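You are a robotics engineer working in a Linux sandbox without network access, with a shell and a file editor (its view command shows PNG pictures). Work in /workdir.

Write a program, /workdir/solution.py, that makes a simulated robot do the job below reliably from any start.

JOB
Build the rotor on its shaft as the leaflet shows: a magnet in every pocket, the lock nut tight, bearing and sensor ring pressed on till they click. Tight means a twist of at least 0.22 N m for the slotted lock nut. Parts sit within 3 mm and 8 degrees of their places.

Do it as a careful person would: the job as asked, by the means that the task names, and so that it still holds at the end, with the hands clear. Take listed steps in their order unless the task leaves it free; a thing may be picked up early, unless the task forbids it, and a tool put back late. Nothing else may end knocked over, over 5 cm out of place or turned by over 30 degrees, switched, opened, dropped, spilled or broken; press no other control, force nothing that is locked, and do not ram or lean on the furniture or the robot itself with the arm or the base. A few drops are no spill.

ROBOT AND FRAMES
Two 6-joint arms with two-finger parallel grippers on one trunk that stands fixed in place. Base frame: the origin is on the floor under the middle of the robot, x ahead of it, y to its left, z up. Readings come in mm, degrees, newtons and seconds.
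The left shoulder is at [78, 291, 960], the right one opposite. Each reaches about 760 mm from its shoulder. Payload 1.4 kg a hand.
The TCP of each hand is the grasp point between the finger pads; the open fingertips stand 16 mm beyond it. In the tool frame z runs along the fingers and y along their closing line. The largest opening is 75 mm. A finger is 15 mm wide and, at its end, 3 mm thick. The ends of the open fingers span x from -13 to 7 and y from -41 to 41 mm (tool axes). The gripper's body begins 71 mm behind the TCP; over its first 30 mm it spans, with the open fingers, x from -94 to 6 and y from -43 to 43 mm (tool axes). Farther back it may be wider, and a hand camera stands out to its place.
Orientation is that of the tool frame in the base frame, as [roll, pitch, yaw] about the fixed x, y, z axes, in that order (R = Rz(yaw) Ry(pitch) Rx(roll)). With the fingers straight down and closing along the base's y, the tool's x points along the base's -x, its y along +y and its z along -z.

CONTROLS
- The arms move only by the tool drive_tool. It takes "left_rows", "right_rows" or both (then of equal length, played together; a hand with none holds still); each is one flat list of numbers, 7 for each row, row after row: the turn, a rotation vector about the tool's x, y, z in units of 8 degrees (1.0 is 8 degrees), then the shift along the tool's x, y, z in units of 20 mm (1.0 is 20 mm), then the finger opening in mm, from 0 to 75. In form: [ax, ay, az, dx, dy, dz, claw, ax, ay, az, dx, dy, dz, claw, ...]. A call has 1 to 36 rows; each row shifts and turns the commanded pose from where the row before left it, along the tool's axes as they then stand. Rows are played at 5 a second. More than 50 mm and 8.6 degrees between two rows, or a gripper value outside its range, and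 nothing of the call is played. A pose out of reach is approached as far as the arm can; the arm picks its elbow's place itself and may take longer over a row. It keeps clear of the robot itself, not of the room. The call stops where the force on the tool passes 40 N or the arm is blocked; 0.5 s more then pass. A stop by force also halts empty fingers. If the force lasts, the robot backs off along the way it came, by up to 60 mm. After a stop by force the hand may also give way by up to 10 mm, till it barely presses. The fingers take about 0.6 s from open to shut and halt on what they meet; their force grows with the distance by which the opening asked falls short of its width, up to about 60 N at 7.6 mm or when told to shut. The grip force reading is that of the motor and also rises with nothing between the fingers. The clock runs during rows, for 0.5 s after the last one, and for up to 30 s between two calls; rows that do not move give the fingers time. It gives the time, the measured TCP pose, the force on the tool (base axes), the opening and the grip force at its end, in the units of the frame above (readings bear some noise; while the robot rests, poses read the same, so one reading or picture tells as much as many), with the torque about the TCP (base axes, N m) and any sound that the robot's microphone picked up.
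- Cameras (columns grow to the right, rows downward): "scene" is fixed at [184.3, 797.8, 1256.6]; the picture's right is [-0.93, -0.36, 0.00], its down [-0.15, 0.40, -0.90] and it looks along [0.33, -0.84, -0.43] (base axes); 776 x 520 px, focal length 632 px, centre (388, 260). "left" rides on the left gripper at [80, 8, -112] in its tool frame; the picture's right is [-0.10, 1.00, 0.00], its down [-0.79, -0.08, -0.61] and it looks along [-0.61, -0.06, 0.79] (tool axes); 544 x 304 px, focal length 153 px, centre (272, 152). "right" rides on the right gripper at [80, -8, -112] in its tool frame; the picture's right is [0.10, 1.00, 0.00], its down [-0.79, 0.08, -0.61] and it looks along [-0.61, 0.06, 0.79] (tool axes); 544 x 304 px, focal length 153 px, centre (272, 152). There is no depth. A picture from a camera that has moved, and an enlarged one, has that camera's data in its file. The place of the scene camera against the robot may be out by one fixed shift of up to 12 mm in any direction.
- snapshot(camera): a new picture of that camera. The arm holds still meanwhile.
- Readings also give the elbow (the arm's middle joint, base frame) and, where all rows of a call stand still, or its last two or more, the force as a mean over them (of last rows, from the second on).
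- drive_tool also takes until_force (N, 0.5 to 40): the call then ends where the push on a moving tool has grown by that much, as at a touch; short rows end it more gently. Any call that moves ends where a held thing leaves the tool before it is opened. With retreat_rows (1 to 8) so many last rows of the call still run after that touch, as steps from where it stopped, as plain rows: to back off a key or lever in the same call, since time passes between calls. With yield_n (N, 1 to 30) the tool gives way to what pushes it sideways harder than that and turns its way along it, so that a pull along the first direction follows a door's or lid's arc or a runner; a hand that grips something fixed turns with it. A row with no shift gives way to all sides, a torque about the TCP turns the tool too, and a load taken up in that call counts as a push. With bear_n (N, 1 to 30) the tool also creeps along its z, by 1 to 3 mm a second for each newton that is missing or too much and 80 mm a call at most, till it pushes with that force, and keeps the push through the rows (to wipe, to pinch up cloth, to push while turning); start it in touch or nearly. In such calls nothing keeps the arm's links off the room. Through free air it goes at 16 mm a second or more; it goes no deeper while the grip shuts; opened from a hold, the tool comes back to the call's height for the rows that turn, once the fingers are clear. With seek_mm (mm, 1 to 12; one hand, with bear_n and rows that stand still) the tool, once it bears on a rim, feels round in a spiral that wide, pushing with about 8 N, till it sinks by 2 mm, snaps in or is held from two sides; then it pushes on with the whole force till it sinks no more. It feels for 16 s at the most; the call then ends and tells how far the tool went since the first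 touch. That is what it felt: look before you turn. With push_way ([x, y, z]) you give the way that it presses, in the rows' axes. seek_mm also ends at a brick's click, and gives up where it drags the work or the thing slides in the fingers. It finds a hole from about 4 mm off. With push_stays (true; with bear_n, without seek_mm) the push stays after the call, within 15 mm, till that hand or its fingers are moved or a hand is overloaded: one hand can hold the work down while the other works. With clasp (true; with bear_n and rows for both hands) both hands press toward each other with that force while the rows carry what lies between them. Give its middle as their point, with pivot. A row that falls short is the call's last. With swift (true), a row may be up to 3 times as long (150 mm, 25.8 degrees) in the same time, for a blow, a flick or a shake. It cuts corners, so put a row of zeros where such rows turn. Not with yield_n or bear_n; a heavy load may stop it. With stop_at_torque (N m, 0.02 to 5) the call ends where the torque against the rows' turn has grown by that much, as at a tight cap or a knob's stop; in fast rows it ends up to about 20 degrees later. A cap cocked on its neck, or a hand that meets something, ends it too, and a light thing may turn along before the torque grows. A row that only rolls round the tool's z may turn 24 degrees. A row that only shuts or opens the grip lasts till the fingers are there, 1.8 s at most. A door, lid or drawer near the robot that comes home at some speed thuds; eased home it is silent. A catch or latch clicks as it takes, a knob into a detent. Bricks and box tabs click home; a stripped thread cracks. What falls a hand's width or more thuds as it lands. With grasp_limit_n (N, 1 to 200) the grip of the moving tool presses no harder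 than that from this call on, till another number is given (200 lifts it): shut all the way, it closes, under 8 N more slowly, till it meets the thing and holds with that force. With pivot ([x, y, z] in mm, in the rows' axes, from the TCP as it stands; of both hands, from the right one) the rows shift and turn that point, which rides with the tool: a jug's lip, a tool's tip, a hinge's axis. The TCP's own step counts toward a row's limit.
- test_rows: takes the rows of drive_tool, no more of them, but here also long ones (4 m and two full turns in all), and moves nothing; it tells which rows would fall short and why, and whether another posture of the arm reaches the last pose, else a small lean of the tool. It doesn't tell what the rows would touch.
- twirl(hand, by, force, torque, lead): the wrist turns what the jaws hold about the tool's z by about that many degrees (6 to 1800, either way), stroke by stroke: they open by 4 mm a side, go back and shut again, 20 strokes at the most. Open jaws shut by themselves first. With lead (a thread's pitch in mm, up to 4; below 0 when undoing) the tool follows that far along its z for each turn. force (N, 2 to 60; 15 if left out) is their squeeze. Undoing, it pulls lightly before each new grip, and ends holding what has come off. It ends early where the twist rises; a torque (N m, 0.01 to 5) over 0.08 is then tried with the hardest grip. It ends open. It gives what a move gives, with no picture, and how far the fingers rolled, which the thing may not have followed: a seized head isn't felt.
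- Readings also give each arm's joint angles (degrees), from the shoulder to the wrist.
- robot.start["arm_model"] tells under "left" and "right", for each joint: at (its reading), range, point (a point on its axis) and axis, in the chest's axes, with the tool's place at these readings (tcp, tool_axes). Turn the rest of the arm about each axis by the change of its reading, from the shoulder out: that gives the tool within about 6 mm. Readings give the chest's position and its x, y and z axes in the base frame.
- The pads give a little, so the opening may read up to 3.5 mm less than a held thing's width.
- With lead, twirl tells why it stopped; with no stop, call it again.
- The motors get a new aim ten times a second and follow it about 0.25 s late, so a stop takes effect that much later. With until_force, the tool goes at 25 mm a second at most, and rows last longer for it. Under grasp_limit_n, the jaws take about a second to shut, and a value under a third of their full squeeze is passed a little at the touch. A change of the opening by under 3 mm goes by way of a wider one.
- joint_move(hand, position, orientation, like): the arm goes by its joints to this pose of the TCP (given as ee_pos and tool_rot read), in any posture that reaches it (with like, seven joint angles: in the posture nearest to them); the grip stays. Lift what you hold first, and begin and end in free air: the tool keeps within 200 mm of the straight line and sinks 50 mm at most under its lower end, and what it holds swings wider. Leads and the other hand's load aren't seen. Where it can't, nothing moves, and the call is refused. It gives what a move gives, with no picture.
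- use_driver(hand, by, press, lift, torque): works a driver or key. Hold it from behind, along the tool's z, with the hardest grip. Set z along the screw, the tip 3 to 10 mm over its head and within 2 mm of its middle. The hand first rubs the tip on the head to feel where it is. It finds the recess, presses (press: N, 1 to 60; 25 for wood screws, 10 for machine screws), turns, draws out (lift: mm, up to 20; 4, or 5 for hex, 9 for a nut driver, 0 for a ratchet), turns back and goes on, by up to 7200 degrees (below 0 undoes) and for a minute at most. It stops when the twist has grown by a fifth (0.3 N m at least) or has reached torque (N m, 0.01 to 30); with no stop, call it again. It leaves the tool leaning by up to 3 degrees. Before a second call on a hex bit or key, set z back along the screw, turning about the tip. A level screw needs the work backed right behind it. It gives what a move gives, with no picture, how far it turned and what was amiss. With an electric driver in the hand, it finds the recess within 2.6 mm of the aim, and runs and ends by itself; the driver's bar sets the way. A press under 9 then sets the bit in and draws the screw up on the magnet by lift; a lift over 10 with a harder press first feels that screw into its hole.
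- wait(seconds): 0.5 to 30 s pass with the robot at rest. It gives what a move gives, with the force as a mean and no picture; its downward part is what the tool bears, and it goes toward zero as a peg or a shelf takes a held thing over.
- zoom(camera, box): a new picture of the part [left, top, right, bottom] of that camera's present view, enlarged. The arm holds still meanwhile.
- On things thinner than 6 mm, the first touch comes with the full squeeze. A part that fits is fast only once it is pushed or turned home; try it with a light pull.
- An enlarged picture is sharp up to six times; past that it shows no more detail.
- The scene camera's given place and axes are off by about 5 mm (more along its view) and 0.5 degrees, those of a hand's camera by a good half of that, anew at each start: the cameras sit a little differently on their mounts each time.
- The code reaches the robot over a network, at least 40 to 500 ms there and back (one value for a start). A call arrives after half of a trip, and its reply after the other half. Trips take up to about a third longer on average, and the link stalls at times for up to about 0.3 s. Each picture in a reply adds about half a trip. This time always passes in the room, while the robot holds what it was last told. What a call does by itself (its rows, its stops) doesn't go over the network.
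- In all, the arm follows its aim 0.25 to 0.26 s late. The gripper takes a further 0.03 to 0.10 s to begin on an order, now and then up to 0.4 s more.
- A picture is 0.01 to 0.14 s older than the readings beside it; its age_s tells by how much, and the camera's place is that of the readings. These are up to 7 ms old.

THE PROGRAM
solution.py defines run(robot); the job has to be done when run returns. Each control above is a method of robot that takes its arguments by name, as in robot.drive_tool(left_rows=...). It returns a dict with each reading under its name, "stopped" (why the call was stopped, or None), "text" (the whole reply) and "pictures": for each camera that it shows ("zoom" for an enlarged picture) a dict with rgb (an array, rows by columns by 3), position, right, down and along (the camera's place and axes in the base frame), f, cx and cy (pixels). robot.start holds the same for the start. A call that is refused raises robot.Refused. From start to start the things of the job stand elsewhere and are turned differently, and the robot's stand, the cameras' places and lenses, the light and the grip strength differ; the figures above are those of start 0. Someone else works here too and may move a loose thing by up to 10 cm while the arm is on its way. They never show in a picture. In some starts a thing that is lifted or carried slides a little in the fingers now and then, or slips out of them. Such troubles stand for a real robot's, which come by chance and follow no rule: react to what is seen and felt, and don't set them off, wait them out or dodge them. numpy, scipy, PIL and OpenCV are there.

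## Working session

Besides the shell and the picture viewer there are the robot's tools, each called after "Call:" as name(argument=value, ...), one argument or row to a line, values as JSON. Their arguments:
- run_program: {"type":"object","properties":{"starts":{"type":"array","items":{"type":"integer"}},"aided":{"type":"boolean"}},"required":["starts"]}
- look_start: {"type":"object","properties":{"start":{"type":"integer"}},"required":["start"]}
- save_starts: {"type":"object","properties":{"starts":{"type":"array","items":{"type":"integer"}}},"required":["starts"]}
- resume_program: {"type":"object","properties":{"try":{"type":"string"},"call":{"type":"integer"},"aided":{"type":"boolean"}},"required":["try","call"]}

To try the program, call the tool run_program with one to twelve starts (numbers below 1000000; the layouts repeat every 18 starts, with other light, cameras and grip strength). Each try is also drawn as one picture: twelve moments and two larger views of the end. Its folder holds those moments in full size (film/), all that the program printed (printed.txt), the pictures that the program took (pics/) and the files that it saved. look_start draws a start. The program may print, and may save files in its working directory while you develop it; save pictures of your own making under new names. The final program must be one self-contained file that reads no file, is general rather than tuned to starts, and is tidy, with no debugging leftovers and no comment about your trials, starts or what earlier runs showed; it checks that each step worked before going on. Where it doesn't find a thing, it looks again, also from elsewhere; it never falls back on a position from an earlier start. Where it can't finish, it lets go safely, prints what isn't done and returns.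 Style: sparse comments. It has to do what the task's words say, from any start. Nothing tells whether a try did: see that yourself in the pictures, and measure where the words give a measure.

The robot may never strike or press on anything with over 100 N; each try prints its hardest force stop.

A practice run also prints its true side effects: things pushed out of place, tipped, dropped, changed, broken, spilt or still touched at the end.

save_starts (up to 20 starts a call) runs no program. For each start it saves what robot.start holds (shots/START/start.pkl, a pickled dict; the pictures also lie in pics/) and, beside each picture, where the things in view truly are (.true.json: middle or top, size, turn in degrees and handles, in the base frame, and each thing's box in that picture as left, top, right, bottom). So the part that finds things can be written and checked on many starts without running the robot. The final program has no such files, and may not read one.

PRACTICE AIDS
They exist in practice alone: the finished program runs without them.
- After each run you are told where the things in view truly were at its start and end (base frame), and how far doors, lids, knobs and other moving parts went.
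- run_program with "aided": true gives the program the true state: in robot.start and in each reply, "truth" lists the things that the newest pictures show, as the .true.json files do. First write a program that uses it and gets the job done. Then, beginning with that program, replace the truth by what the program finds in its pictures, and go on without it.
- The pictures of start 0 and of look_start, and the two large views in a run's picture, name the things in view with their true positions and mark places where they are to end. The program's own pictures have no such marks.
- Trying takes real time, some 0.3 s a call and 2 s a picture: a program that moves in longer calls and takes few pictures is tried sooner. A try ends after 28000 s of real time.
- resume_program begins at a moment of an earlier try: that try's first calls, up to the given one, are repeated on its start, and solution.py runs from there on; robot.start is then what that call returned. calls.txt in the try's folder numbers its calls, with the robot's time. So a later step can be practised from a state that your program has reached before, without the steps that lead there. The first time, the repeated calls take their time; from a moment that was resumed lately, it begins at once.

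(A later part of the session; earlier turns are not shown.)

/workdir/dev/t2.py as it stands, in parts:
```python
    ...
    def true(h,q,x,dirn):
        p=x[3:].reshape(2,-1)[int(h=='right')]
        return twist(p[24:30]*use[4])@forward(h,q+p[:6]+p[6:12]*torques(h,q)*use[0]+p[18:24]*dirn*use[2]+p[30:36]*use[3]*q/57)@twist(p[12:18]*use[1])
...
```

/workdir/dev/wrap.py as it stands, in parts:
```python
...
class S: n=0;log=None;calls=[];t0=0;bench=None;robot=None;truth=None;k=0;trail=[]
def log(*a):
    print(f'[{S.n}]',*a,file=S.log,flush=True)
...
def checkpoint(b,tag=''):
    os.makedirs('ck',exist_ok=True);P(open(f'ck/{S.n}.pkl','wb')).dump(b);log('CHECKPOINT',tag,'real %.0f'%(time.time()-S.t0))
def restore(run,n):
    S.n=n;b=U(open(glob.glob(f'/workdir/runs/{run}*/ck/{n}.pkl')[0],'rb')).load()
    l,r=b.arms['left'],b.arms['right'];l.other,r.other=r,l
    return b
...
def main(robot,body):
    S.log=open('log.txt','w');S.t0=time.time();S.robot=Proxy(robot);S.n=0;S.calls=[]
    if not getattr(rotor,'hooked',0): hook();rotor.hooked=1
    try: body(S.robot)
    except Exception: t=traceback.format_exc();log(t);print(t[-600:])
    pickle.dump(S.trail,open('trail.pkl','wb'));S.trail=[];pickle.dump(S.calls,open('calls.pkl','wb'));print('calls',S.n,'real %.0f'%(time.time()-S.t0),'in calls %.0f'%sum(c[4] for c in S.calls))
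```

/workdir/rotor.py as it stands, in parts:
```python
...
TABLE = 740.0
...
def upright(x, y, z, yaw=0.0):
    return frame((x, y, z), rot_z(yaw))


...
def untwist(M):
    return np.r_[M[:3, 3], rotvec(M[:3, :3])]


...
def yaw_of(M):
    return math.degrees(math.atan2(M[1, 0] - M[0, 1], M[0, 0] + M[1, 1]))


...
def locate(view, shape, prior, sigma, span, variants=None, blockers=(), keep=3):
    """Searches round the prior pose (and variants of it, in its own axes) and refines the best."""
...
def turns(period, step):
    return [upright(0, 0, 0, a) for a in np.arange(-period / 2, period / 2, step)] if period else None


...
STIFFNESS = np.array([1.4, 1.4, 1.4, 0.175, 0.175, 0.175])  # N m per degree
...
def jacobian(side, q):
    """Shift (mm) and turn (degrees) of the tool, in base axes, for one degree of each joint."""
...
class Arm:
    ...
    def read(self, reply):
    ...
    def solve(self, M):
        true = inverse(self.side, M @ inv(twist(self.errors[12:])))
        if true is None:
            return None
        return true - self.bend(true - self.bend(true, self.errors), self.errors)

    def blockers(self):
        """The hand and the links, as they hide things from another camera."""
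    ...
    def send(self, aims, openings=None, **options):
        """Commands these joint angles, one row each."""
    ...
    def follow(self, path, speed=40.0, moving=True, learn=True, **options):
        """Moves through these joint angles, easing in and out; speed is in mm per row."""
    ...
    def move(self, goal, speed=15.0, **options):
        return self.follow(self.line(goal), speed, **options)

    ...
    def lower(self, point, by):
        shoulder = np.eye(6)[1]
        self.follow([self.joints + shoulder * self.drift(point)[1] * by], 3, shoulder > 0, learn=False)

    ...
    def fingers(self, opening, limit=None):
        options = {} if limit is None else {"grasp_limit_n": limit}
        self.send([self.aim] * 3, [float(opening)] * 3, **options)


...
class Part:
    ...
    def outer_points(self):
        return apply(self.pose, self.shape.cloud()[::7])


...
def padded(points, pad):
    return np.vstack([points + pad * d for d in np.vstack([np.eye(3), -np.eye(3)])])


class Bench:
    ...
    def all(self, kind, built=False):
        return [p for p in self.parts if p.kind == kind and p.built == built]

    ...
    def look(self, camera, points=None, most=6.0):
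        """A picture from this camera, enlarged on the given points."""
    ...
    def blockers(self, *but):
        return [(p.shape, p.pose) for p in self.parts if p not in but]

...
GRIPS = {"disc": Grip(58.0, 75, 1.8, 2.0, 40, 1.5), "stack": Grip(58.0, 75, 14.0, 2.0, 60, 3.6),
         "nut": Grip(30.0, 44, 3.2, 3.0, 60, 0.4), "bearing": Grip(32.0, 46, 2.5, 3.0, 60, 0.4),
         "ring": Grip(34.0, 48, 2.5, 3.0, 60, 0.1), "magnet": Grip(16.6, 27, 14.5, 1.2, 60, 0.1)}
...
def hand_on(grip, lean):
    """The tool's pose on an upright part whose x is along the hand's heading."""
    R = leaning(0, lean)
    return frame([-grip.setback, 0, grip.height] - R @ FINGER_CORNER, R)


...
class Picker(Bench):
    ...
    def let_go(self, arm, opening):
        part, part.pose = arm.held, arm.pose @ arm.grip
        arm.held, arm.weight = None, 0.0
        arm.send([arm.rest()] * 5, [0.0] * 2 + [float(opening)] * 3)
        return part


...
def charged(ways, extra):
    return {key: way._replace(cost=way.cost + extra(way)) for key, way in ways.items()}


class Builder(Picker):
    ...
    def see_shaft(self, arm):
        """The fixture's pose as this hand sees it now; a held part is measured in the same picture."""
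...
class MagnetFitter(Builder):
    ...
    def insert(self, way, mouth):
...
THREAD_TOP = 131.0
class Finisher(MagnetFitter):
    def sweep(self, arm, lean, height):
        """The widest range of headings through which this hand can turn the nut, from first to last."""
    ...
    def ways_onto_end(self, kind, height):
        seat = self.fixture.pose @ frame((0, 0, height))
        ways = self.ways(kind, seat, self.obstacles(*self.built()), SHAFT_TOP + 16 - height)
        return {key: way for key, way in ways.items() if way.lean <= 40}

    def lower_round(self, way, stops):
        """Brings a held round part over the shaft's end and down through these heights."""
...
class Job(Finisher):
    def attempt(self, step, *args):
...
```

```bash
cd /workdir; cat src/i_magnets.py src/j_nut.py src/k_run.py; cat solution.py; cat dev/wrap.py; cat dev/last.sh dev/build.sh
```

```text
# ---------------------------------------------------------------- magnets

TIPPED = rot_y(8)  # a magnet enters with its leading edge lowest
ENTRY_AIMS = [(-3.4, 0), (-3.4, 0), (-3.8, 0.5), (-3.8, -0.5), (-2.2, 0), (-4.8, 0), (-3.4, 1.0), (-3.4, -1.0)]
POCKET_TOP = Shape([outline(rectangle(-2.5, 2.5, -8.5, 8.5), 0, 0, 0.9, 1.0)], [])


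def leading_edge(grip):
    return np.array([(MAGNET_SIZE[:2].sum() - grip.width) / 2, 0.0, 0.0])


def tipped_at(mouth, grip, x, y=0.0):
    return mouth @ frame(leading_edge(grip) + [x, y, 0], TIPPED) @ frame(-leading_edge(grip))


def mouth_of(stack_pose, k):
    return stack_pose @ upright(0, 0, SHAPES["stack"].height, POCKET_ANGLES[k]) @ frame((POCKET_RADIUS, 0, 0))


class MagnetFitter(Builder):

    def ways_into_pocket(self, mouth):
        def stance(at, grip):
            return tipped_at(raised(at, -6), grip, -0.5), grip.width + (4 if grip is FACE_GRIP else 0), -0.6

        ways = self.ways("magnet", mouth, self.obstacles(), 30, stance)
        return charged(ways, lambda way: (min(0, way.lean - 25) / 20) ** 2)

    def next_magnet(self, stack, pockets):
        """The magnet and pocket to do next, such that the later ones are left with suitable magnets too."""
        mouths = [mouth_of(stack.pose, k) for k in pockets]
        if self.all("stack"):
            mouths += [raised(mouth_of(stack.pose, k), stack.shape.height) for k in range(6)]
        magnets = self.all("magnet")
        ways_out, ways_in = [self.ways_out(m) for m in magnets], [self.ways_into_pocket(m) for m in mouths]
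        plans = [[paired(out, into) for out in ways_out] for into in ways_in]
        costs = np.array([[plan.cost if plan else 60 for plan in row] for row in plans])
        pairs = [(i, j) for i, j in zip(*linear_sum_assignment(costs)) if i < len(pockets)]
        i, j = min(pairs, key=lambda p: costs[p] + (20 if plans[p[0]][p[1]] and self.parked(plans[p[0]][p[1]].pick.arm) else 0))
        return magnets[j], pockets[i], ways_in[i]

    def add_magnet(self):
        stack = self.top_stack()
        magnet, k, ways_in = self.next_magnet(stack, stack.empty)
        way = self.fetch(magnet, ways_in)
        self.insert(way, facing(mouth_of(stack.pose, k), way))
        magnet.pose = raised(mouth_of(stack.pose, k), -MAGNET_SIZE[2])
        if not self.filled(way.arm, stack, k):
            raise Dropped("a magnet missed its pocket")
        magnet.built = True
        stack.empty.remove(k)

    def filled(self, arm, stack, k):
        """Whether a magnet's light top lies flush in this pocket."""
        inside = np.array([(x, y, 0) for x in (-1, 0, 1) for y in range(-6, 7, 2)])
        for q in [None] + list(self.lookouts(arm))[::-1]:
            if q is not None:
                self.travel(arm, q)
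            eye = self.lens[arm.side]
            eye.camera, blockers = arm.pose @ arm.mount, [(FIXTURE, self.fixture.pose), (HandShape(arm.width), arm.pose)]
            if eye.blocked(apply(mouth_of(stack.pose, k), inside), blockers, 1.5).mean() > 0.3:
                continue
            view = self.look(arm.side, padded(stack.outer_points(), 8))
            fit = locate(view, stack.shape, stack.pose, [5, 5, 5, 0.5, 0.5, 2], 6, None, blockers)
            if fit.score < 0.5:
                continue
            mouth = mouth_of(fit.pose, k)
            light, face = (np.median(view.sample(view.rgb, view.project(P[~view.blocked(P, blockers)])))
                           for P in (apply(mouth, inside), apply(fit.pose, circle(26.8, 26)[:, :3])))
            top = refine([view], POCKET_TOP, mouth, mouth, [0.4, 0.4, 0.4, 0.3, 0.3, 1.5], blockers, (3, 2, 2))
            note("filled", light / face, top.score)
            return light > 0.6 * face and top.score > 0.5
        raise Trouble("a pocket cannot be seen")

    def see_pocket(self, arm, mouth):
        """The pocket's mouth as this hand sees it now."""
        stack, magnet = self.top_stack(), arm.held
        magnet.pose = arm.pose @ arm.grip
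        view = self.look(arm.side, padded(np.vstack([magnet.outer_points(), stack.outer_points()]), 3))
        fit = locate(view, stack.shape, stack.pose, [5, 5, 5, 0.5, 0.5, 2], 6, None, self.blockers(stack))
        return fit.pose @ inv(stack.pose) @ mouth

    def insert(self, way, mouth):
        arm = way.arm
        self.travel(arm, arm.solve(raised(tipped_at(mouth, way.grip, -3), 22) @ inv(arm.facing)))
        self.check_hold(arm)
        seen = self.see_pocket(arm, mouth)
        for aim in ENTRY_AIMS:
            seen = self.enter(way, mouth, seen, aim)
            depth = -apply(inv(seen) @ arm.pose @ arm.facing, leading_edge(way.grip))[2]
            note(" seen", untwist(inv(seen) @ arm.pose @ arm.facing))
            if depth > 3:
                break
            arm.follow([arm.joints + arm.step_for(arm.grip[:3, 3], UP * (4 + depth))], 4)
        else:
            raise Trouble("a magnet does not go into its pocket")
        self.let_go(arm, way.grip.width + 6)
        arm.move(raised(arm.pose, 28))

    def enter(self, way, mouth, seen, aim):
        """Lands the held magnet's leading edge in the pocket and drags it in; gives the mouth as last seen."""
        arm = way.arm
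        edge = apply(arm.facing, leading_edge(way.grip))

        def at():
            return apply(inv(seen) @ arm.pose, edge) - leading_edge(way.grip)

        def above(height):
            return frame(-arm.drift(edge)[0] * height) @ tipped_at(seen, way.grip, *aim) @ inv(arm.facing)

        arm.move(above(7), 8)
        seen = self.see_pocket(arm, mouth)
        note(" hover", at())
        for _ in range(5):
            height = at()[2]
            miss = apply(above(np.clip(height, 2.5, 8)), edge) - apply(arm.pose, edge)
            turn = -yaw_of(inv(seen) @ arm.pose @ arm.facing)
            if (abs(miss @ seen[:3, :2]) < [1.5, 0.5]).all() and abs(turn) < 1.5 and height > 0.7:
                break
            arm.trim(edge, miss, turn)
            note(" trim", at())
        for _ in range(3):
            if at()[2] > 0.3:
                arm.lower(edge, at()[2] + 2.5)
        note(" touch", at())
        for reach in (0.5, 3.5, 7.0):
            x, y, z = at()
            steps = [arm.step_for(edge, seen[:3, :3] @ [reach - x, -y, depth - z]) for depth in (min(z, 0) - 3, -11)]
            arm.follow(arm.joints + steps, 2, abs(steps[-1]) > 0.01, learn=False)
            note(" drag", at())
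            if at()[2] < -4.5 or at()[0] > -1:
                break
        return self.see_pocket(arm, mouth)


# ---------------------------------------------------------------- lock nut, bearing and sensor ring

THREAD_TOP = 131.0


class Finisher(MagnetFitter):

    def sweep(self, arm, lean, height):
        """The widest range of headings through which this hand can turn the nut, from first to last."""
        cloud, runs = self.obstacles(self.fixture, *self.all("nut"), *self.all("nut", True)), [[]]
        out = bearing_from(arm.side, self.fixture.spot)
        for heading in out + np.arange(100, -101, -5):
            M = upright(*self.fixture.spot, TABLE + height, heading) @ hand_on(GRIPS["nut"], lean)
            if self.strain(arm, M, heading, 8) < math.inf and self.clearance(M, 40, cloud) > 0.5:
                runs[-1].append(heading)
            else:
                runs.append([])
        run = max(runs, key=len)
        return (run[0], run[-1]) if run else (out, out)

    def ways_onto_end(self, kind, height):
        seat = self.fixture.pose @ frame((0, 0, height))
        ways = self.ways(kind, seat, self.obstacles(*self.built()), SHAFT_TOP + 16 - height)
        return {key: way for key, way in ways.items() if way.lean <= 40}

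    def lower_round(self, way, stops):
        """Brings a held round part over the shaft's end and down through these heights."""
        arm = way.arm
        self.travel(arm, arm.solve(raised(facing(self.fixture.pose, way), SHAFT_TOP + 14) @ inv(arm.facing)))
        for height, within in stops:
            F, _ = self.see_shaft(arm)
            note("at", untwist(inv(F) @ arm.held.pose))
            self.steer(arm, raised(facing(F, way), height) @ inv(arm.facing), arm.grip[:3, 3], within)
        F, _ = self.see_shaft(arm)
        note("at", untwist(inv(F) @ arm.held.pose))
        return F


# ---------------------------------------------------------------- the job

class Job(Finisher):

    def attempt(self, step, *args):
        for _ in range(5):
            try:
                return step(*args)
            except Trouble as trouble:
                note("TROUBLE", trouble)
                self.recover()
        return step(*args)

    def recover(self):
        for arm in self.arms.values():
            if arm.held and arm.width < 0.8 + max(0, GRIPS[arm.held.kind].width - 20):
                part = self.let_go(arm, 30)
                part.pose = levelled(part.pose)
                arm.move(raised(arm.pose, 30))
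import sys;sys.path.insert(0,'/workdir/dev')
from wrap import *
from rotor import *
import rotor as R
def body(robot):
    b=restore('031',420);b.__class__=Job;nut=b.all('nut')[0]
    for a in b.arms.values(): a.lag[1][1]=a.lag[-1][1]=1.25
    ways=charged(b.ways_onto_end('nut',THREAD_TOP),lambda w:((w.lean-25)/15)**2)
    way=b.attempt(b.fetch,nut,ways);arm=way.arm;checkpoint(b)
    h0,h1=b.sweep(arm,way.lean,THREAD_TOP);way=way._replace(heading=min(h0-10,(h0+h1)/2+50));log(h0,h1,way.lean)
    F=b.lower_round(way,[(158,1.5),(136,1.)]);b.way=way;b.F=F;checkpoint(b)
    for i in range(2):
        arm.lower(arm.grip[:3,3],7);F,_=b.see_shaft(arm);log('low',untwist(inv(F)@nut.pose))
    z=(inv(F)@nut.pose)[2,3]
    for k in range(1,6):
        arm.move(upright(*F[:2,3],F[2,3]+z-5,way.heading-22*k)@inv(arm.facing),8,learn=False);F,_=b.see_shaft(arm);log('turn',untwist(inv(F)@nut.pose),arm.reply[arm.side+'_ft_torque'])
    checkpoint(b)
def run(robot): main(robot,body)
"""dev harness: logs calls, draws fits, keeps checkpoints"""
import sys,os,time,pickle,json,traceback,io,glob
sys.path.insert(0,'/workdir');sys.path.insert(0,'/workdir/dev')
import numpy as np,cv2
import rotor
np.set_printoptions(precision=2,suppress=True,linewidth=220)
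class S: n=0;log=None;calls=[];t0=0;bench=None;robot=None;truth=None;k=0;trail=[]
def log(*a):
    print(f'[{S.n}]',*a,file=S.log,flush=True)
class Proxy:
    def __init__(s,r): s._r=r;s.start=r.start;s.Refused=r.Refused
    def __getattr__(s,name):
        if name.startswith('_'): raise AttributeError(name)
        f=getattr(s._r,name)
        def call(**k):
            t=time.time();S.n+=1
            try:r=f(**k)
            except Exception as e: log('REFUSED',name,e);raise
            e={a:b for a,b in r.items() if a!='pictures'}
            if r.get('pictures'): e['pictures']={c:{a:b for a,b in p.items() if a!='rgb'} for c,p in r['pictures'].items()}
            if r.get('truth'): S.truth=r['truth']
            S.calls.append((S.n,name,k,e,time.time()-t))
            if r.get('stopped') or 'reach' in r.get('text','') or 'ound' in r.get('text',''): log('TEXT',name,r.get('stopped'),'|',' / '.join(l for l in r['text'].split('\n') if not l.startswith(('left_','right_','chest','time_s')))[:400])
            return r
        return call
class P(pickle.Pickler):
    def persistent_id(s,o):
        if isinstance(o,Proxy):return 'robot'
        if isinstance(o,rotor.Shape) and name_of(o)!='Shape': return name_of(o)
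class U(pickle.Unpickler):
    def persistent_load(s,i): return S.robot if i=='robot' else rotor.FIXTURE if i=='fixture' else rotor.SHAPES[i] if i in rotor.SHAPES else getattr(rotor,i)
def checkpoint(b,tag=''):
    os.makedirs('ck',exist_ok=True);P(open(f'ck/{S.n}.pkl','wb')).dump(b);log('CHECKPOINT',tag,'real %.0f'%(time.time()-S.t0))
def restore(run,n):
    S.n=n;b=U(open(glob.glob(f'/workdir/runs/{run}*/ck/{n}.pkl')[0],'rb')).load()
    l,r=b.arms['left'],b.arms['right'];l.other,r.other=r,l
    return b
def draw(view,items,k=2):
    im=cv2.resize(np.clip(view.rgb,0,255).astype('uint8'),None,fx=k,fy=k,interpolation=cv2.INTER_CUBIC)
    for shape,M,bl,col in items:
        for a in view.trace(shape,M,bl)[0]: cv2.circle(im,(int(a[0]*k),int(a[1]*k)),1,col,-1)
    return im
def name_of(shape): return 'fixture' if shape is rotor.FIXTURE else ([k for k,v in rotor.SHAPES.items() if v is shape]+[k for k,v in vars(rotor).items() if v is shape]+[type(shape).__name__])[0]
def hook():
    loc=rotor.locate
    def locate(view,shape,prior,sigma,span,variants=None,blockers=(),keep=3):
        f=loc(view,shape,prior,sigma,span,variants,blockers,keep)
        log('  fit',name_of(shape),'%.2f'%f.score,f.count,rotor.untwist(np.linalg.inv(prior)@f.pose))
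        view.__dict__.setdefault('drawn',{})[name_of(shape),tuple((f.pose[:3,3]/15).round())]=(shape,f.pose,blockers,(255,0,0) if f.score>.5 else (255,255,0))
        os.makedirs('fit',exist_ok=True);cv2.imwrite(f'fit/{view.__dict__.setdefault("num",S.n)}.jpg',draw(view,view.drawn.values())[...,::-1],[1,85])
        S.k+=1;P(open(f'fit/{view.num}_{S.k}.pkl','wb')).dump((dict(f=view.f,cx=view.centre[0],cy=view.centre[1]),view.camera,view.blockers,shape,prior,sigma,span,variants,blockers,keep,f))
        return f
    rotor.locate=locate;rotor.note=log
    fol=rotor.Arm.follow
    def follow(s,path,*a,**k):
        q0=s.joints;r=fol(s,path,*a,**k);g=np.atleast_2d(path)[-1]
        S.trail.append((s.side,s.q.copy(),s.aim-s.q+s.sag(s.q),s.way.copy(),s.joints-q0,s.weight,k.get('learn',True)));log('  mv',s.side[0],'dq',(g-q0).round(1),'err',s.joints-g,'mm',s.pose[:3,3]-s.pose_at(g)[:3,3]);return r
    rotor.Arm.follow=follow
def main(robot,body):
    S.log=open('log.txt','w');S.t0=time.time();S.robot=Proxy(robot);S.n=0;S.calls=[]
    if not getattr(rotor,'hooked',0): hook();rotor.hooked=1
    try: body(S.robot)
    except Exception: t=traceback.format_exc();log(t);print(t[-600:])
    pickle.dump(S.trail,open('trail.pkl','wb'));S.trail=[];pickle.dump(S.calls,open('calls.pkl','wb'));print('calls',S.n,'real %.0f'%(time.time()-S.t0),'in calls %.0f'%sum(c[4] for c in S.calls))
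d=$(ls -d /workdir/runs/* | tail -1); echo $d; cat $d/log.txt | cut -c1-${1:-150}
cat /workdir/src/*.py > /workdir/rotor.py
```

```bash
cd /workdir; cat > solution.py <<'EOF'
import sys;sys.path.insert(0,'/workdir/dev')
from wrap import *
from rotor import *
import rotor as R
def body(robot):
    b=restore('031',420);b.__class__=Job;nut=b.all('nut')[0]
    for x,y in ((586,232),(546,58),(308,-10)):
        p=Part('ring',upright(x,y,TABLE));p.kind='junk';b.parts.append(p)
    for a in b.arms.values(): a.lag[1][1]=a.lag[-1][1]=1.25
    ways=charged(b.ways_onto_end('nut',THREAD_TOP),lambda w:((w.lean-25)/15)**2)
    way=b.attempt(b.fetch,nut,ways);arm=way.arm;b.way=way;checkpoint(b)
    h0,h1=b.sweep(arm,way.lean,THREAD_TOP);way=way._replace(heading=min(h0-10,(h0+h1)/2+50));log(h0,h1,way.lean)
    F=b.lower_round(way,[(158,1.5),(136,1.)]);b.way=way;b.F=F;checkpoint(b)
    for i in range(2):
        arm.lower(arm.grip[:3,3],7);F,_=b.see_shaft(arm);log('low',untwist(inv(F)@nut.pose))
    z=(inv(F)@nut.pose)[2,3];b.F=F;checkpoint(b)
    for k in range(1,6):
        arm.move(upright(*F[:2,3],F[2,3]+z-5,way.heading-22*k)@inv(arm.facing),8,learn=False);F,_=b.see_shaft(arm);log('turn',untwist(inv(F)@nut.pose),arm.reply[arm.side+'_ft_torque'])
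    checkpoint(b)
def run(robot): main(robot,body)
EOF
sh dev/build.sh
```

```text
(no output)
```

Call:
resume_program(
  try="031_start0",
  call=420,
)

```text
start 0: the program ran to its end; ended at 754 s after 56 calls; force stops 0; side effects: ro nut is still touched; picture: runs/034_start0/film.png
truly, at the start (base frame, mm): balance disc middle [587.0, 90.0, 744.0], turned -92.0 degrees; lamination stack middle [512.0, 292.0, 753.0], turned 83.0 degrees; magnet blank middle [313.0, 284.0, 756.0], turned -18.0 degrees; magnet blank middle [299.0, 238.0, 756.0], turned -18.0 degrees; magnet blank middle [284.0, 192.0, 756.0], turned -18.0 degrees; magnet blank middle [359.0, 269.0, 756.0], turned -18.0 degrees; magnet blank middle [344.0, 224.0, 756.0], turned -18.0 degrees; magnet blank middle [330.0, 178.0, 756.0], turned -18.0 degrees; lamination stack middle [427.0, -228.0, 753.0], turned -92.0 degrees; magnet blank middle [412.0, -28.0, 756.0], turned 7.0 degrees; magnet blank middle [418.0, -75.0, 756.0], turned 7.0 degrees; magnet blank middle [424.0, -123.0, 756.0], turned 7.0 degrees; magnet blank middle [460.0, -22.0, 756.0], turned 7.0 degrees; magnet blank middle [465.0, -69.0, 756.0], turned 7.0 degrees; magnet blank middle [471.0, -117.0, 756.0], turned 7.0 degrees; balance disc middle [301.0, -160.0, 744.0], turned 87.0 degrees
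truly, at the end (base frame, mm): balance disc middle [480.0, 100.0, 795.0], turned -88.0 degrees; lamination stack middle [480.0, 100.0, 838.0], turned -91.0 degrees; magnet blank middle [586.0, 232.0, 742.0], turned 115.0 degrees; magnet blank middle [284.0, 192.0, 756.0], turned -17.0 degrees; magnet blank middle [358.0, 270.0, 756.0], turned -17.0 degrees; magnet blank middle [344.0, 224.0, 756.0], turned -17.0 degrees; lamination stack middle [480.0, 100.0, 812.0], turned -92.0 degrees; magnet blank middle [546.0, 58.0, 742.0], turned -155.0 degrees; magnet blank middle [416.0, -72.0, 756.0], turned 8.0 degrees; magnet blank middle [423.0, -119.0, 756.0], turned 8.0 degrees; magnet blank middle [464.0, -66.0, 756.0], turned 8.0 degrees; magnet blank middle [308.0, -10.0, 742.0], turned -145.0 degrees; balance disc middle [480.0, 100.0, 855.0], turned -91.0 degrees; slotted lock nut middle [480.0, 100.0, 870.0], turned 49.0 degrees; rotor bearing middle [584.0, 163.0, 745.0], turned -121.0 degrees; sensor ring middle [344.0, -302.0, 745.0], turned 83.0 degrees
calls 476 real 140 in calls 129
```

```bash
cd /workdir; sh dev/last.sh 170 | tail -62
```

```text
[440] PLAN nut 0.010490722371327307 left 25 30.0 320.75940068982635 -29.428028509451337 False
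[441]   mv r dq [-84.5 -43.6 -33.9 116.9  -0.7   0.6] err [ 0.09  0.6   0.18  0.34 -0.93  0.19] mm [-2.33 -1.4  -3.25]
[442]   mv l dq [-75.1  35.6  20.1 -63.5  -0.9  -7.9] err [-0.03 -0.23 -0.28  0.5  -0.29  0.24] mm [-0.49 -1.22  2.13]
[443]   fit nut 0.79 170 [-8.03  1.57  0.94  0.07  0.17  4.99]
[444]   mv l dq [-1.1  6.4  1.5 -7.8  0.8  0.8] err [-0.08 -0.3   0.33 -0.04  0.59 -0.01] mm [-0.2   1.68  0.61]
[445]   fit nut 0.75 170 [-0.92 -0.24  0.58  0.25  0.19 -0.06]
[446]   mv l dq [ 0.   2.2 -0.1 -2.1 -0.6  0.1] err [-0.01 -0.28  0.04 -0.01  0.3   0.06] mm [1.01 0.16 1.65]
[447]   mv l dq [ 0.   0.5  0.  -0.3 -0.3 -0.1] err [ 0.   -0.12  0.05 -0.33 -0.16  0.06] mm [ 0.72 -1.28  0.91]
[448]   mv l dq [ 0.   0.   0.   0.4  0.2 -0.1] err [ 0.   -0.06 -0.1  -0.1   0.27  0.06] mm [ 1.49 -0.31  0.88]
[449]   mv l dq [ 0.   0.2  0.   0.2 -0.3 -0.1] err [ 0.   -0.08  0.1   0.22 -0.14  0.06] mm [-1.31  0.52 -0.09]
[450]   mv l dq [ 0.   0.   0.  -0.3  0.1 -0.1] err [ 0.   -0.05 -0.09  0.27  0.29  0.06] mm [0.29 0.8  0.38]
[451] width 27.9
[452]   mv l dq [ 0.  -5.4 -1.8  7.2 -0.6 -0.1] err [-0.01 -0.22  0.32 -0.62  0.1   0.06] mm [ 0.8  -0.45  0.66]
[453]   fit nut 0.69 141 [-0.7  -0.56  0.84 -0.16 -0.08  0.59]
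[453] CHECKPOINT  real 76
[453] 69.52144363769607 -120.47855636230393 25
[454]   mv l dq [ 11.4   8.8 -48.2  49.5  19.4  49.7] err [-0.06 -0.14  0.46 -0.26  0.13 -0.04] mm [-0.79  0.32 -1.04]
[455]   fit nut 0.72 142 [-0.35 -0.28 -0.33  0.14 -0.05 -0.17]
[455]   fit Shape 0.77 215 [-0.52 -0.11 -0.21 -0.45 -0.07 -0.41]
[455] at [   0.22   -1.54  166.83    0.12    0.42 -110.66]
[456]   mv l dq [ 0.   0.1  1.9 -2.1  0.   0.1] err [-0.01 -0.07  0.61 -0.61 -0.02 -0.05] mm [-0.21 -0.   -2.11]
[457]   mv l dq [ 0.  -0.3  0.   0.   0.   0.1] err [ 0.   -0.22 -0.06 -0.04  0.04 -0.05] mm [ 0.54 -0.13  2.05]
[458]   mv l dq [ 0.   0.3  0.   0.1 -0.   0.1] err [ 0.   -0.02  0.1  -0.09 -0.14 -0.06] mm [-0.28 -0.3  -0.4 ]
[459]   fit nut 0.74 142 [-0.04 -0.06 -0.02 -0.18  0.06 -0.09]
[459]   fit Shape 0.80 195 [-1.61  0.34 -0.42 -0.35  0.12 -0.  ]
[459] at [   1.07   -1.65  157.78    0.61    0.51 -111.18]
[460]   mv l dq [ 0.2  0.9  3.4 -4.1 -0.1 -0.1] err [-0.1  -0.06  0.21 -0.45  0.    0.  ] mm [ 0.48 -1.14 -0.27]
[461]   mv l dq [0.  0.  0.  0.2 0.2 0. ] err [ 0.   -0.05  0.03 -0.2   0.02 -0.03] mm [ 0.67 -0.29  0.39]
[462]   fit nut 0.57 127 [ 0.14  0.14  0.15 -0.14  0.12 -0.01]
[462]   fit Shape 0.76 178 [-0.17  0.68  0.46 -0.26 -0.07 -0.  ]
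[462] at [  -0.87   -0.39  135.38    0.31    0.93 -111.13]
[462] CHECKPOINT  real 94
[463]   mv l dq [0.  0.9 0.  0.  0.  0. ] err [ 0.   -0.31  0.12 -0.07  0.    0.  ] mm [ 0.05 -0.03  1.81]
[464]   fit nut 0.57 118 [ 0.05  0.03 -0.01  0.02 -0.13  0.29]
[464]   fit Shape 0.75 170 [-0.64 -0.06 -0.59 -0.32  0.01  0.  ]
[464] low [  -1.15   -0.86  131.23   -0.37    0.5  -110.84]
[465]   mv l dq [0.  0.9 0.  0.  0.  0. ] err [ 0.   -0.14  0.04 -0.54  0.    0.  ] mm [ 1.93 -1.08  1.16]
[466]   fit nut 0.54 117 [-0.05  0.01  0.01  0.15  0.47 -0.04]
[466]   fit Shape 0.76 171 [-0.73 -0.22 -0.52 -0.19 -0.07 -0.  ]
[466] low [  -0.35    0.57  125.35   -0.28    0.44 -110.88]
[466] CHECKPOINT  real 105
[467]   mv l dq [  1.2  -3.9   8.  -10.9  -7.6 -22.9] err [-0.03 -0.51 -0.28  0.21  0.29  0.26] mm [ 1.36 -0.22  5.21]
[468]   fit nut 0.54 121 [ 0.01 -0.03  0.   -0.42 -0.47 -0.55]
[468]   fit Shape 0.75 173 [-1.11  0.51  0.77  0.07  0.15  0.  ]
[468] turn [   0.29    1.03  124.33   -0.14    0.76 -133.09] [0.04, 0.15, 0.05]
[469]   mv l dq [  2.1  -1.4   3.3  -4.6 -10.3 -22.3] err [-0.06 -0.27 -0.38  0.24  0.1   0.2 ] mm [ 1.1  -0.92  3.8 ]
[470]   fit nut 0.53 118 [ 0.11  0.08  0.06  0.19 -0.08  0.57]
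[470]   fit Shape 0.70 170 [-0.15  0.6   0.66 -0.11 -0.3  -0.  ]
[470] turn [   0.6     0.78  124.35   -0.07    0.41 -154.68] [0.11, 0.08, 0.08]
[471]   mv l dq [  1.7   0.7  -0.3   0.6  -9.9 -21.8] err [-0.03 -0.45  0.23 -0.34  0.11  0.63] mm [ 0.44 -0.58  2.58]
[472]   fit nut 0.56 119 [ 0.03  0.05  0.02  0.36  0.16 -0.37]
[472]   fit Shape 0.75 171 [ 0.16  0.36 -0.46 -0.04 -0.29  0.  ]
[472] turn [   0.97    0.7   124.09    0.35    0.09 -176.62] [0.1, 0.07, 0.05]
[473]   mv l dq [  1.5   2.6  -3.9   5.9  -8.7 -22.9] err [ 0.01 -0.57  0.1  -0.1  -0.15  0.6 ] mm [-0.   -0.75  3.92]
[474]   fit nut 0.57 122 [ 0.02  0.01  0.12 -0.43  0.08 -0.01]
[474]   fit Shape 0.72 170 [ 0.64  0.75 -0.31  0.27 -0.31 -0.  ]
[474] turn [  1.06   0.29 124.27  -0.43  -0.56 161.29] [0.07, 0.12, 0.06]
[475]   mv l dq [  1.    5.5  -8.9  12.   -6.1 -24.1] err [-0.1  -0.28 -0.26  0.23 -0.15  0.43] mm [-0.23 -1.43  3.35]
[476]   fit nut 0.61 111 [ 0.01 -0.04 -0.13  0.11 -0.31 -0.3 ]
[476]   fit Shape 0.74 170 [ 0.65  0.4  -0.9  -0.09  0.19 -0.  ]
[476] turn [  1.12  -0.01 124.18  -0.08  -0.38 138.74] [0.0, 0.06, 0.06]
[476] CHECKPOINT  real 140
```

View /workdir/runs/034_start0/film.png

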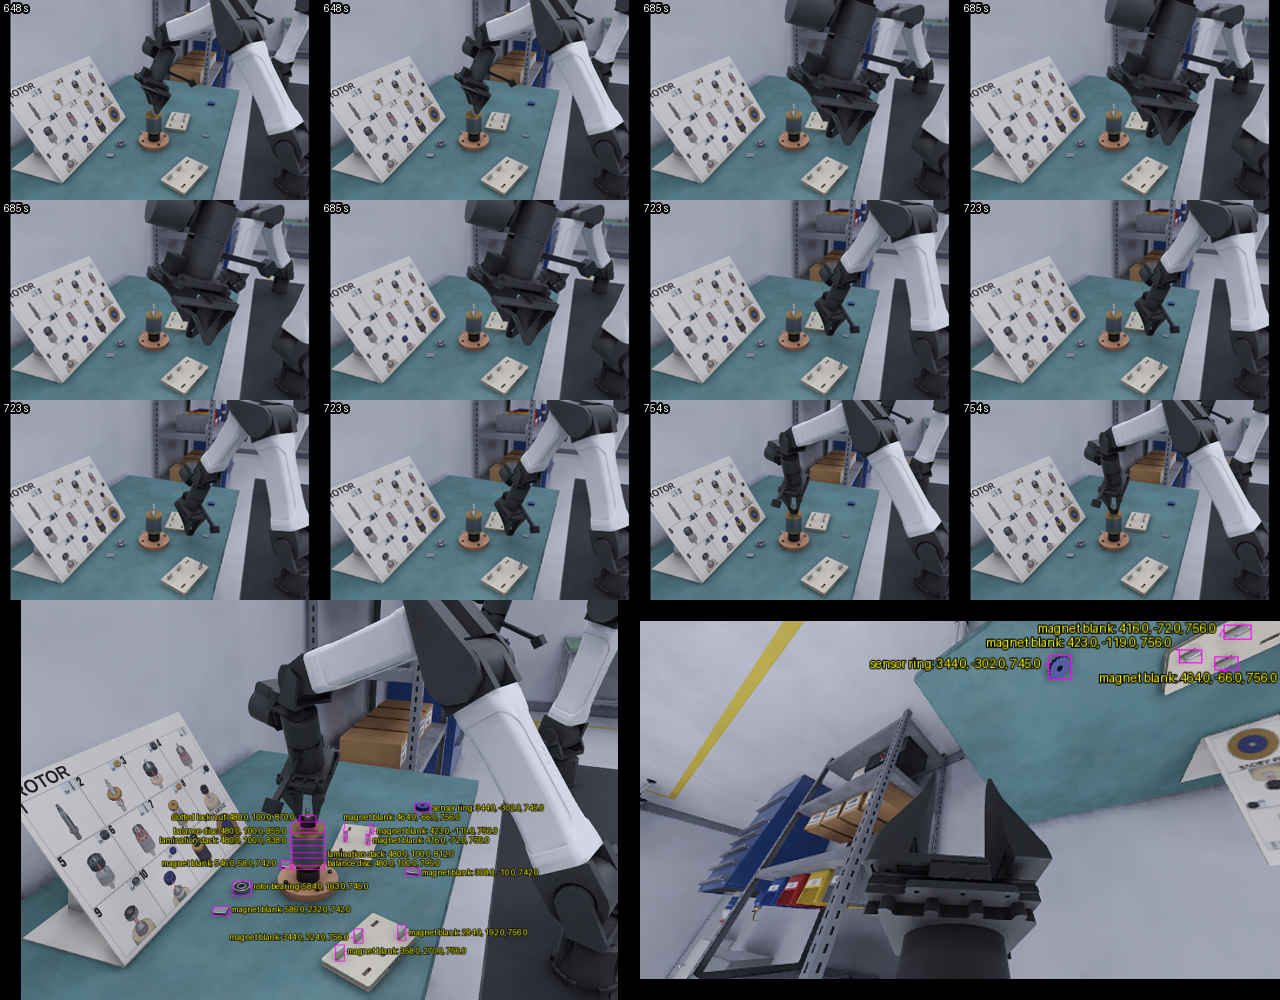

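```bash
cd /workdir; cat > solution.py <<'EOF'
import sys;sys.path.insert(0,'/workdir/dev')
from wrap import *
from rotor import *
import rotor as R
def tz(arm):
    J=jacobian(arm.side,arm.q);tau=STIFFNESS*(arm.aim-arm.q)
    W=np.linalg.solve(np.vstack([np.degrees(J[:3])/1000,J[3:]]).T,tau);return W
def body(robot):
    b=restore('034',476);b.__class__=Job;way=b.way;arm=way.arm;nut=arm.held;F=b.F
    h0,h1=b.sweep(arm,way.lean,119);h0,h1=h0-10,h1+10;log(h0,h1)
    G=GRIPS['nut']._replace(height=4.5)
    def path(a,c,z): return [arm.solve(upright(*F[:2,3],F[2,3]+z,h)@hand_on(G,way.lean)) for h in np.linspace(a,c,int(abs(a-c)/5)+2)]
    b.let_go(arm,44);nut.built=True;h=way.heading-110;z=124.3
    for k in range(13):
        arm.follow(path(h,h0,z),learn=False)
        F,v=b.see_shaft(arm) if 0 else (F,None)
        v=b.look(arm.side,padded(nut.outer_points(),12))
        f=locate(v,nut.shape,upright(*F[:2,3],F[2,3]+z),[2,2,2,.5,.5,5],4,turns(90,6),b.blockers(nut),6);z1=(inv(F)@f.pose)[2,3]
        log('NUT',k,z1,yaw_of(f.pose),[ (t.get('middle'),t.get('turn')) for t in (S.truth or []) if 'nut' in str(t.get('name',t))])
        arm.fingers(0,14);log('w',arm.width,arm.reply[arm.side+'_gripper_force'])
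        arm.follow(path(h0,h1,z-.5),learn=False);h=h1;z=max(119,z-.5)
        log('T',arm.reply[arm.side+'_ft_torque'],tz(arm),arm.width)
        arm.send([arm.aim]*3,[44.]*3);checkpoint(b)
def run(robot): main(robot,body)
EOF
python3 -c "
import json,glob
print(open(glob.glob('shots/0/pics/*scene*.true.json')[0]).read()[:600])"
```

```text
{"time_s": 0.0, "things": [{"name": "balance disc", "centre": [587.0, 90.0, 744.0], "size": [58.0, 58.0, 8.0], "yaw": -92.0, "tilt": 0, "foot_top_z": [740.0, 748.0], "box": [290, 335, 329, 361]}, {"name": "lamination stack", "centre": [512.0, 292.0, 753.0], "size": [58.0, 58.0, 26.0], "yaw": 83.0, "tilt": 0, "foot_top_z": [740.0, 766.0], "box": [259, 416, 310, 467]}, {"name": "magnet blank", "centre": [313.0, 284.0, 756.0], "size": [5.0, 17.0, 24.0], "yaw": -18.0, "tilt": 0, "foot_top_z": [744.0, 768.0], "box": [443, 467, 456, 489]}, {"name": "magnet blank", "centre": [299.0, 238.0, 756.0], "s
```

Call:
resume_program(
  try="034_start0",
  call=476,
  aided=true,
)

```text
start 0: the program ran to its end; ended at 1052 s after 91 calls; force stops 0; side effects: ro shaft is still touched; picture: runs/035_start0/film.png
truly, at the start (base frame, mm): balance disc middle [587.0, 90.0, 744.0], turned -92.0 degrees; lamination stack middle [512.0, 292.0, 753.0], turned 83.0 degrees; magnet blank middle [313.0, 284.0, 756.0], turned -18.0 degrees; magnet blank middle [299.0, 238.0, 756.0], turned -18.0 degrees; magnet blank middle [284.0, 192.0, 756.0], turned -18.0 degrees; magnet blank middle [359.0, 269.0, 756.0], turned -18.0 degrees; magnet blank middle [344.0, 224.0, 756.0], turned -18.0 degrees; magnet blank middle [330.0, 178.0, 756.0], turned -18.0 degrees; lamination stack middle [427.0, -228.0, 753.0], turned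 -92.0 degrees; magnet blank middle [412.0, -28.0, 756.0], turned 7.0 degrees; magnet blank middle [418.0, -75.0, 756.0], turned 7.0 degrees; magnet blank middle [424.0, -123.0, 756.0], turned 7.0 degrees; magnet blank middle [460.0, -22.0, 756.0], turned 7.0 degrees; magnet blank middle [465.0, -69.0, 756.0], turned 7.0 degrees; magnet blank middle [471.0, -117.0, 756.0], turned 7.0 degrees; balance disc middle [301.0, -160.0, 744.0], turned 87.0 degrees
truly, at the end (base frame, mm): balance disc middle [479.0, 101.0, 795.0], turned -87.0 degrees; lamination stack middle [479.0, 101.0, 838.0], turned -91.0 degrees; magnet blank middle [586.0, 232.0, 742.0], turned 115.0 degrees; magnet blank middle [284.0, 192.0, 756.0], turned -17.0 degrees; magnet blank middle [358.0, 270.0, 756.0], turned -17.0 degrees; magnet blank middle [344.0, 224.0, 756.0], turned -17.0 degrees; lamination stack middle [479.0, 101.0, 812.0], turned -91.0 degrees; magnet blank middle [546.0, 58.0, 742.0], turned -155.0 degrees; magnet blank middle [416.0, -72.0, 756.0], turned 8.0 degrees; magnet blank middle [423.0, -119.0, 756.0], turned 8.0 degrees; magnet blank middle [464.0, -66.0, 756.0], turned 8.0 degrees; magnet blank middle [308.0, -10.0, 742.0], turned -145.0 degrees; balance disc middle [478.0, 102.0, 855.0], turned -91.0 degrees; slotted lock nut middle [365.0, 53.0, 745.0], turned 100.0 degrees; rotor bearing middle [584.0, 163.0, 745.0], turned -121.0 degrees; sensor ring middle [344.0, -302.0, 745.0], turned 83.0 degrees
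calls 567 real 723 in calls 720
```

```bash
cd /workdir; sh dev/last.sh 170 | grep -v CHECK | head -60
```

```text
/workdir/runs/035_start0
[476] 64.52144363769607 -115.47855636230393
[478]   mv l dq [ -9.5   7.6 -14.5  25.   45.3 157.2] err [ 0.67  0.8  -0.57  7.35 -0.07 -2.06] mm [-24.55  19.45  -0.58]
[479] NUT 0 126.91402509764964 -11.537899026442908 [(None, None)]
[480] w 0.3 17.6
[482]   mv l dq [   8.1   -1.2    1.6   -3.2  -49.8 -188.9] err [ 0.95  1.38 -2.43 -0.05  0.93 -0.4 ] mm [12.91  6.32 -0.73]
[482] T [-0.04, 0.0, 0.08] [-3.04 -0.71 -3.06  0.   -0.57  0.1 ] 0.3
[485]   mv l dq [ -9.8  -1.3   2.8   4.4  49.4 190.7] err [ 0.58  0.82 -1.41  7.83 -0.02 -1.9 ] mm [-23.28  18.16   2.65]
[486] NUT 1 124.77337851898506 -32.20529783361863 [(None, None)]
[487] w 0.1 13.5
[489]   mv l dq [   8.2   -1.2    2.2   -3.8  -49.9 -189.2] err [ 0.96  1.78 -3.15  0.52  1.1  -0.43] mm [13.33  6.72 -0.79]
[489] T [-0.02, 0.01, 0.01] [-16.54   3.03  -7.2   -1.19  -3.88   1.11] 0.1
[492]   mv l dq [ -9.7  -1.9   3.9   3.5  49.1 190.5] err [ 0.6   0.8  -1.56  7.91 -0.08 -1.98] mm [-23.02  17.98   3.47]
[493] NUT 2 122.5828204988045 -33.77076412256934 [(None, None)]
[494] w 0.0 27.3
[496]   mv l dq [   8.2   -1.5    2.8   -4.1  -49.8 -188.8] err [ 0.92  1.35 -2.48  0.02  0.91 -0.54] mm [12.83  5.97 -0.25]
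[496] T [0.03, 0.03, 0.05] [-3.52 -0.54 -3.36 -0.05 -0.69  0.16] 0.0
[499]   mv l dq [ -9.7  -1.8   3.9   3.4  49.2 190.6] err [ 0.63  0.58 -1.18  7.62 -0.09 -2.06] mm [-23.14  18.28   3.38]
[500] NUT 3 118.76046937767944 33.278444316516584 [(None, None)]
[501] w 0.0 21.3
[503]   mv l dq [   8.2   -1.1    2.2   -3.7  -49.8 -188.9] err [ 1.01  2.19 -3.87  1.    0.97 -0.15] mm [13.74  6.65 -0.8 ]
[503] T [-0.01, -0.04, 0.01] [-30.11   6.88 -11.24  -2.35  -7.21   2.06] 0.0
[506]   mv l dq [ -9.8  -2.2   4.5   3.   49.2 190.6] err [ 0.6   0.74 -1.4   7.88 -0.25 -2.1 ] mm [-23.79  17.85   3.15]
[507] NUT 4 125.4360935636297 -37.501800355018325 [(None, None)]
[508] w 0.1 29.4
[510]   mv l dq [   8.2   -1.8    3.3   -4.6  -49.7 -188.9] err [ 1.05  2.32 -4.17  1.3   1.37 -0.67] mm [14.44  7.92 -0.73]
[510] T [0.02, 0.01, -0.01] [-35.75   7.99 -13.    -2.79  -8.59   2.53] 0.1
[513]   mv l dq [ -9.8  -2.3   4.7   2.7  48.8 190.8] err [ 0.61  1.33 -2.67  8.96 -0.35 -2.34] mm [-23.81  17.59   4.39]
[514] NUT 5 123.80214016128627 -32.81280052636999 [(None, None)]
[515] w 0.1 31.5
[517]   mv l dq [   8.2   -2.1    4.    -5.2  -49.6 -188.7] err [ 1.    2.15 -4.07  1.22  1.17 -0.17] mm [13.93  7.08  0.25]
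[517] T [-0.02, -0.01, 0.04] [-32.83   7.54 -12.46  -2.6   -7.89   2.26] 0.1
[520]   mv l dq [ -9.8  -2.3   4.9   2.7  49.  190.5] err [ 0.59  0.83 -2.02  8.4  -0.06 -2.06] mm [-23.08  18.05   5.26]
[521] NUT 6 122.3542331365004 -33.93043367905653 [(None, None)]
[522] w 0.2 0.1
[524]   mv l dq [   8.2   -1.3    2.7   -4.3  -49.8 -188.7] err [ 0.98  2.31 -4.41  1.41  1.12 -0.62] mm [14.55  6.52  0.52]
[524] T [0.01, -0.04, 0.05] [-39.17   9.2  -14.41  -3.12  -9.45   2.82] 0.2
[527]   mv l dq [ -9.7  -2.2   4.7   2.8  49.  190.5] err [ 0.79  0.82 -1.73  8.23 -0.28 -2.33] mm [-23.47  19.21   4.03]
[528] NUT 7 124.05386806859701 -31.6903718275667 [(None, None)]
[529] w 0.0 0.0
[531]   mv l dq [   8.    -1.4    2.7   -4.2  -49.6 -188.5] err [ 1.    2.13 -3.96  1.07  1.   -0.59] mm [14.23  6.42 -0.  ]
[531] T [-0.04, 0.03, 0.04] [-30.91   6.83 -11.62  -2.37  -7.42   2.22] 0.0
[534]   mv l dq [ -9.8  -2.1   4.4   3.1  49.2 190.5] err [ 0.71  1.07 -2.53  8.84 -0.18 -2.39] mm [-23.06  18.59   5.72]
[535] NUT 8 121.89532786580946 35.58321555913804 [(None, None)]
[536] w 0.1 0.0
[538]   mv l dq [   8.1   -1.7    3.7   -5.3  -49.7 -188.7] err [ 0.95  1.96 -3.78  0.84  0.83 -0.62] mm [14.33  5.44  0.64]
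[538] T [0.0, -0.01, 0.06] [-26.74   5.82 -10.52  -2.03  -6.39   1.93] 0.1
[541]   mv l dq [ -9.7  -2.2   4.8   2.9  49.3 190.7] err [ 0.74  0.6  -1.75  8.21 -0.02 -2.42] mm [-22.89  19.32   5.86]
[542] NUT 9 117.74161966066322 32.406966824616234 [(None, None)]
[543] w 0.0 30.0
[545]   mv l dq [   8.1   -1.6    3.5   -4.9  -49.9 -188.7] err [ 1.08  2.25 -4.38  1.58  1.27 -0.59] mm [14.33  7.91  0.76]
[545] T [0.0, 0.0, 0.0] [-38.22   8.56 -14.15  -2.99  -9.23   2.73] 0.0
[548]   mv l dq [ -9.9  -2.3   4.9   2.7  48.9 190.5] err [ 0.84  1.18 -2.75  9.05 -0.39 -2.73] mm [-23.21  19.1    5.79]
[549] NUT 10 120.21589542529784 34.32870791375396 [(None, None)]
[550] w 0.0 28.7
[552]   mv l dq [   8.    -1.8    3.9   -5.1  -49.5 -188.5] err [ 1.05  2.45 -4.68  1.72  0.81 -0.56] mm [14.18  6.27  0.78]
[552] T [-0.03, -0.04, 0.02] [-44.19  10.34 -15.79  -3.49 -10.69   3.19] 0.0
[555]   mv l dq [ -9.8  -2.5   5.3   2.4  49.1 190.7] err [ 0.79  0.86 -1.94  8.56 -0.22 -2.62] mm [-24.    19.65   4.81]
[556] NUT 11 119.93268711860492 38.6822744037695 [(None, None)]
[557] w 0.0 28.6
```

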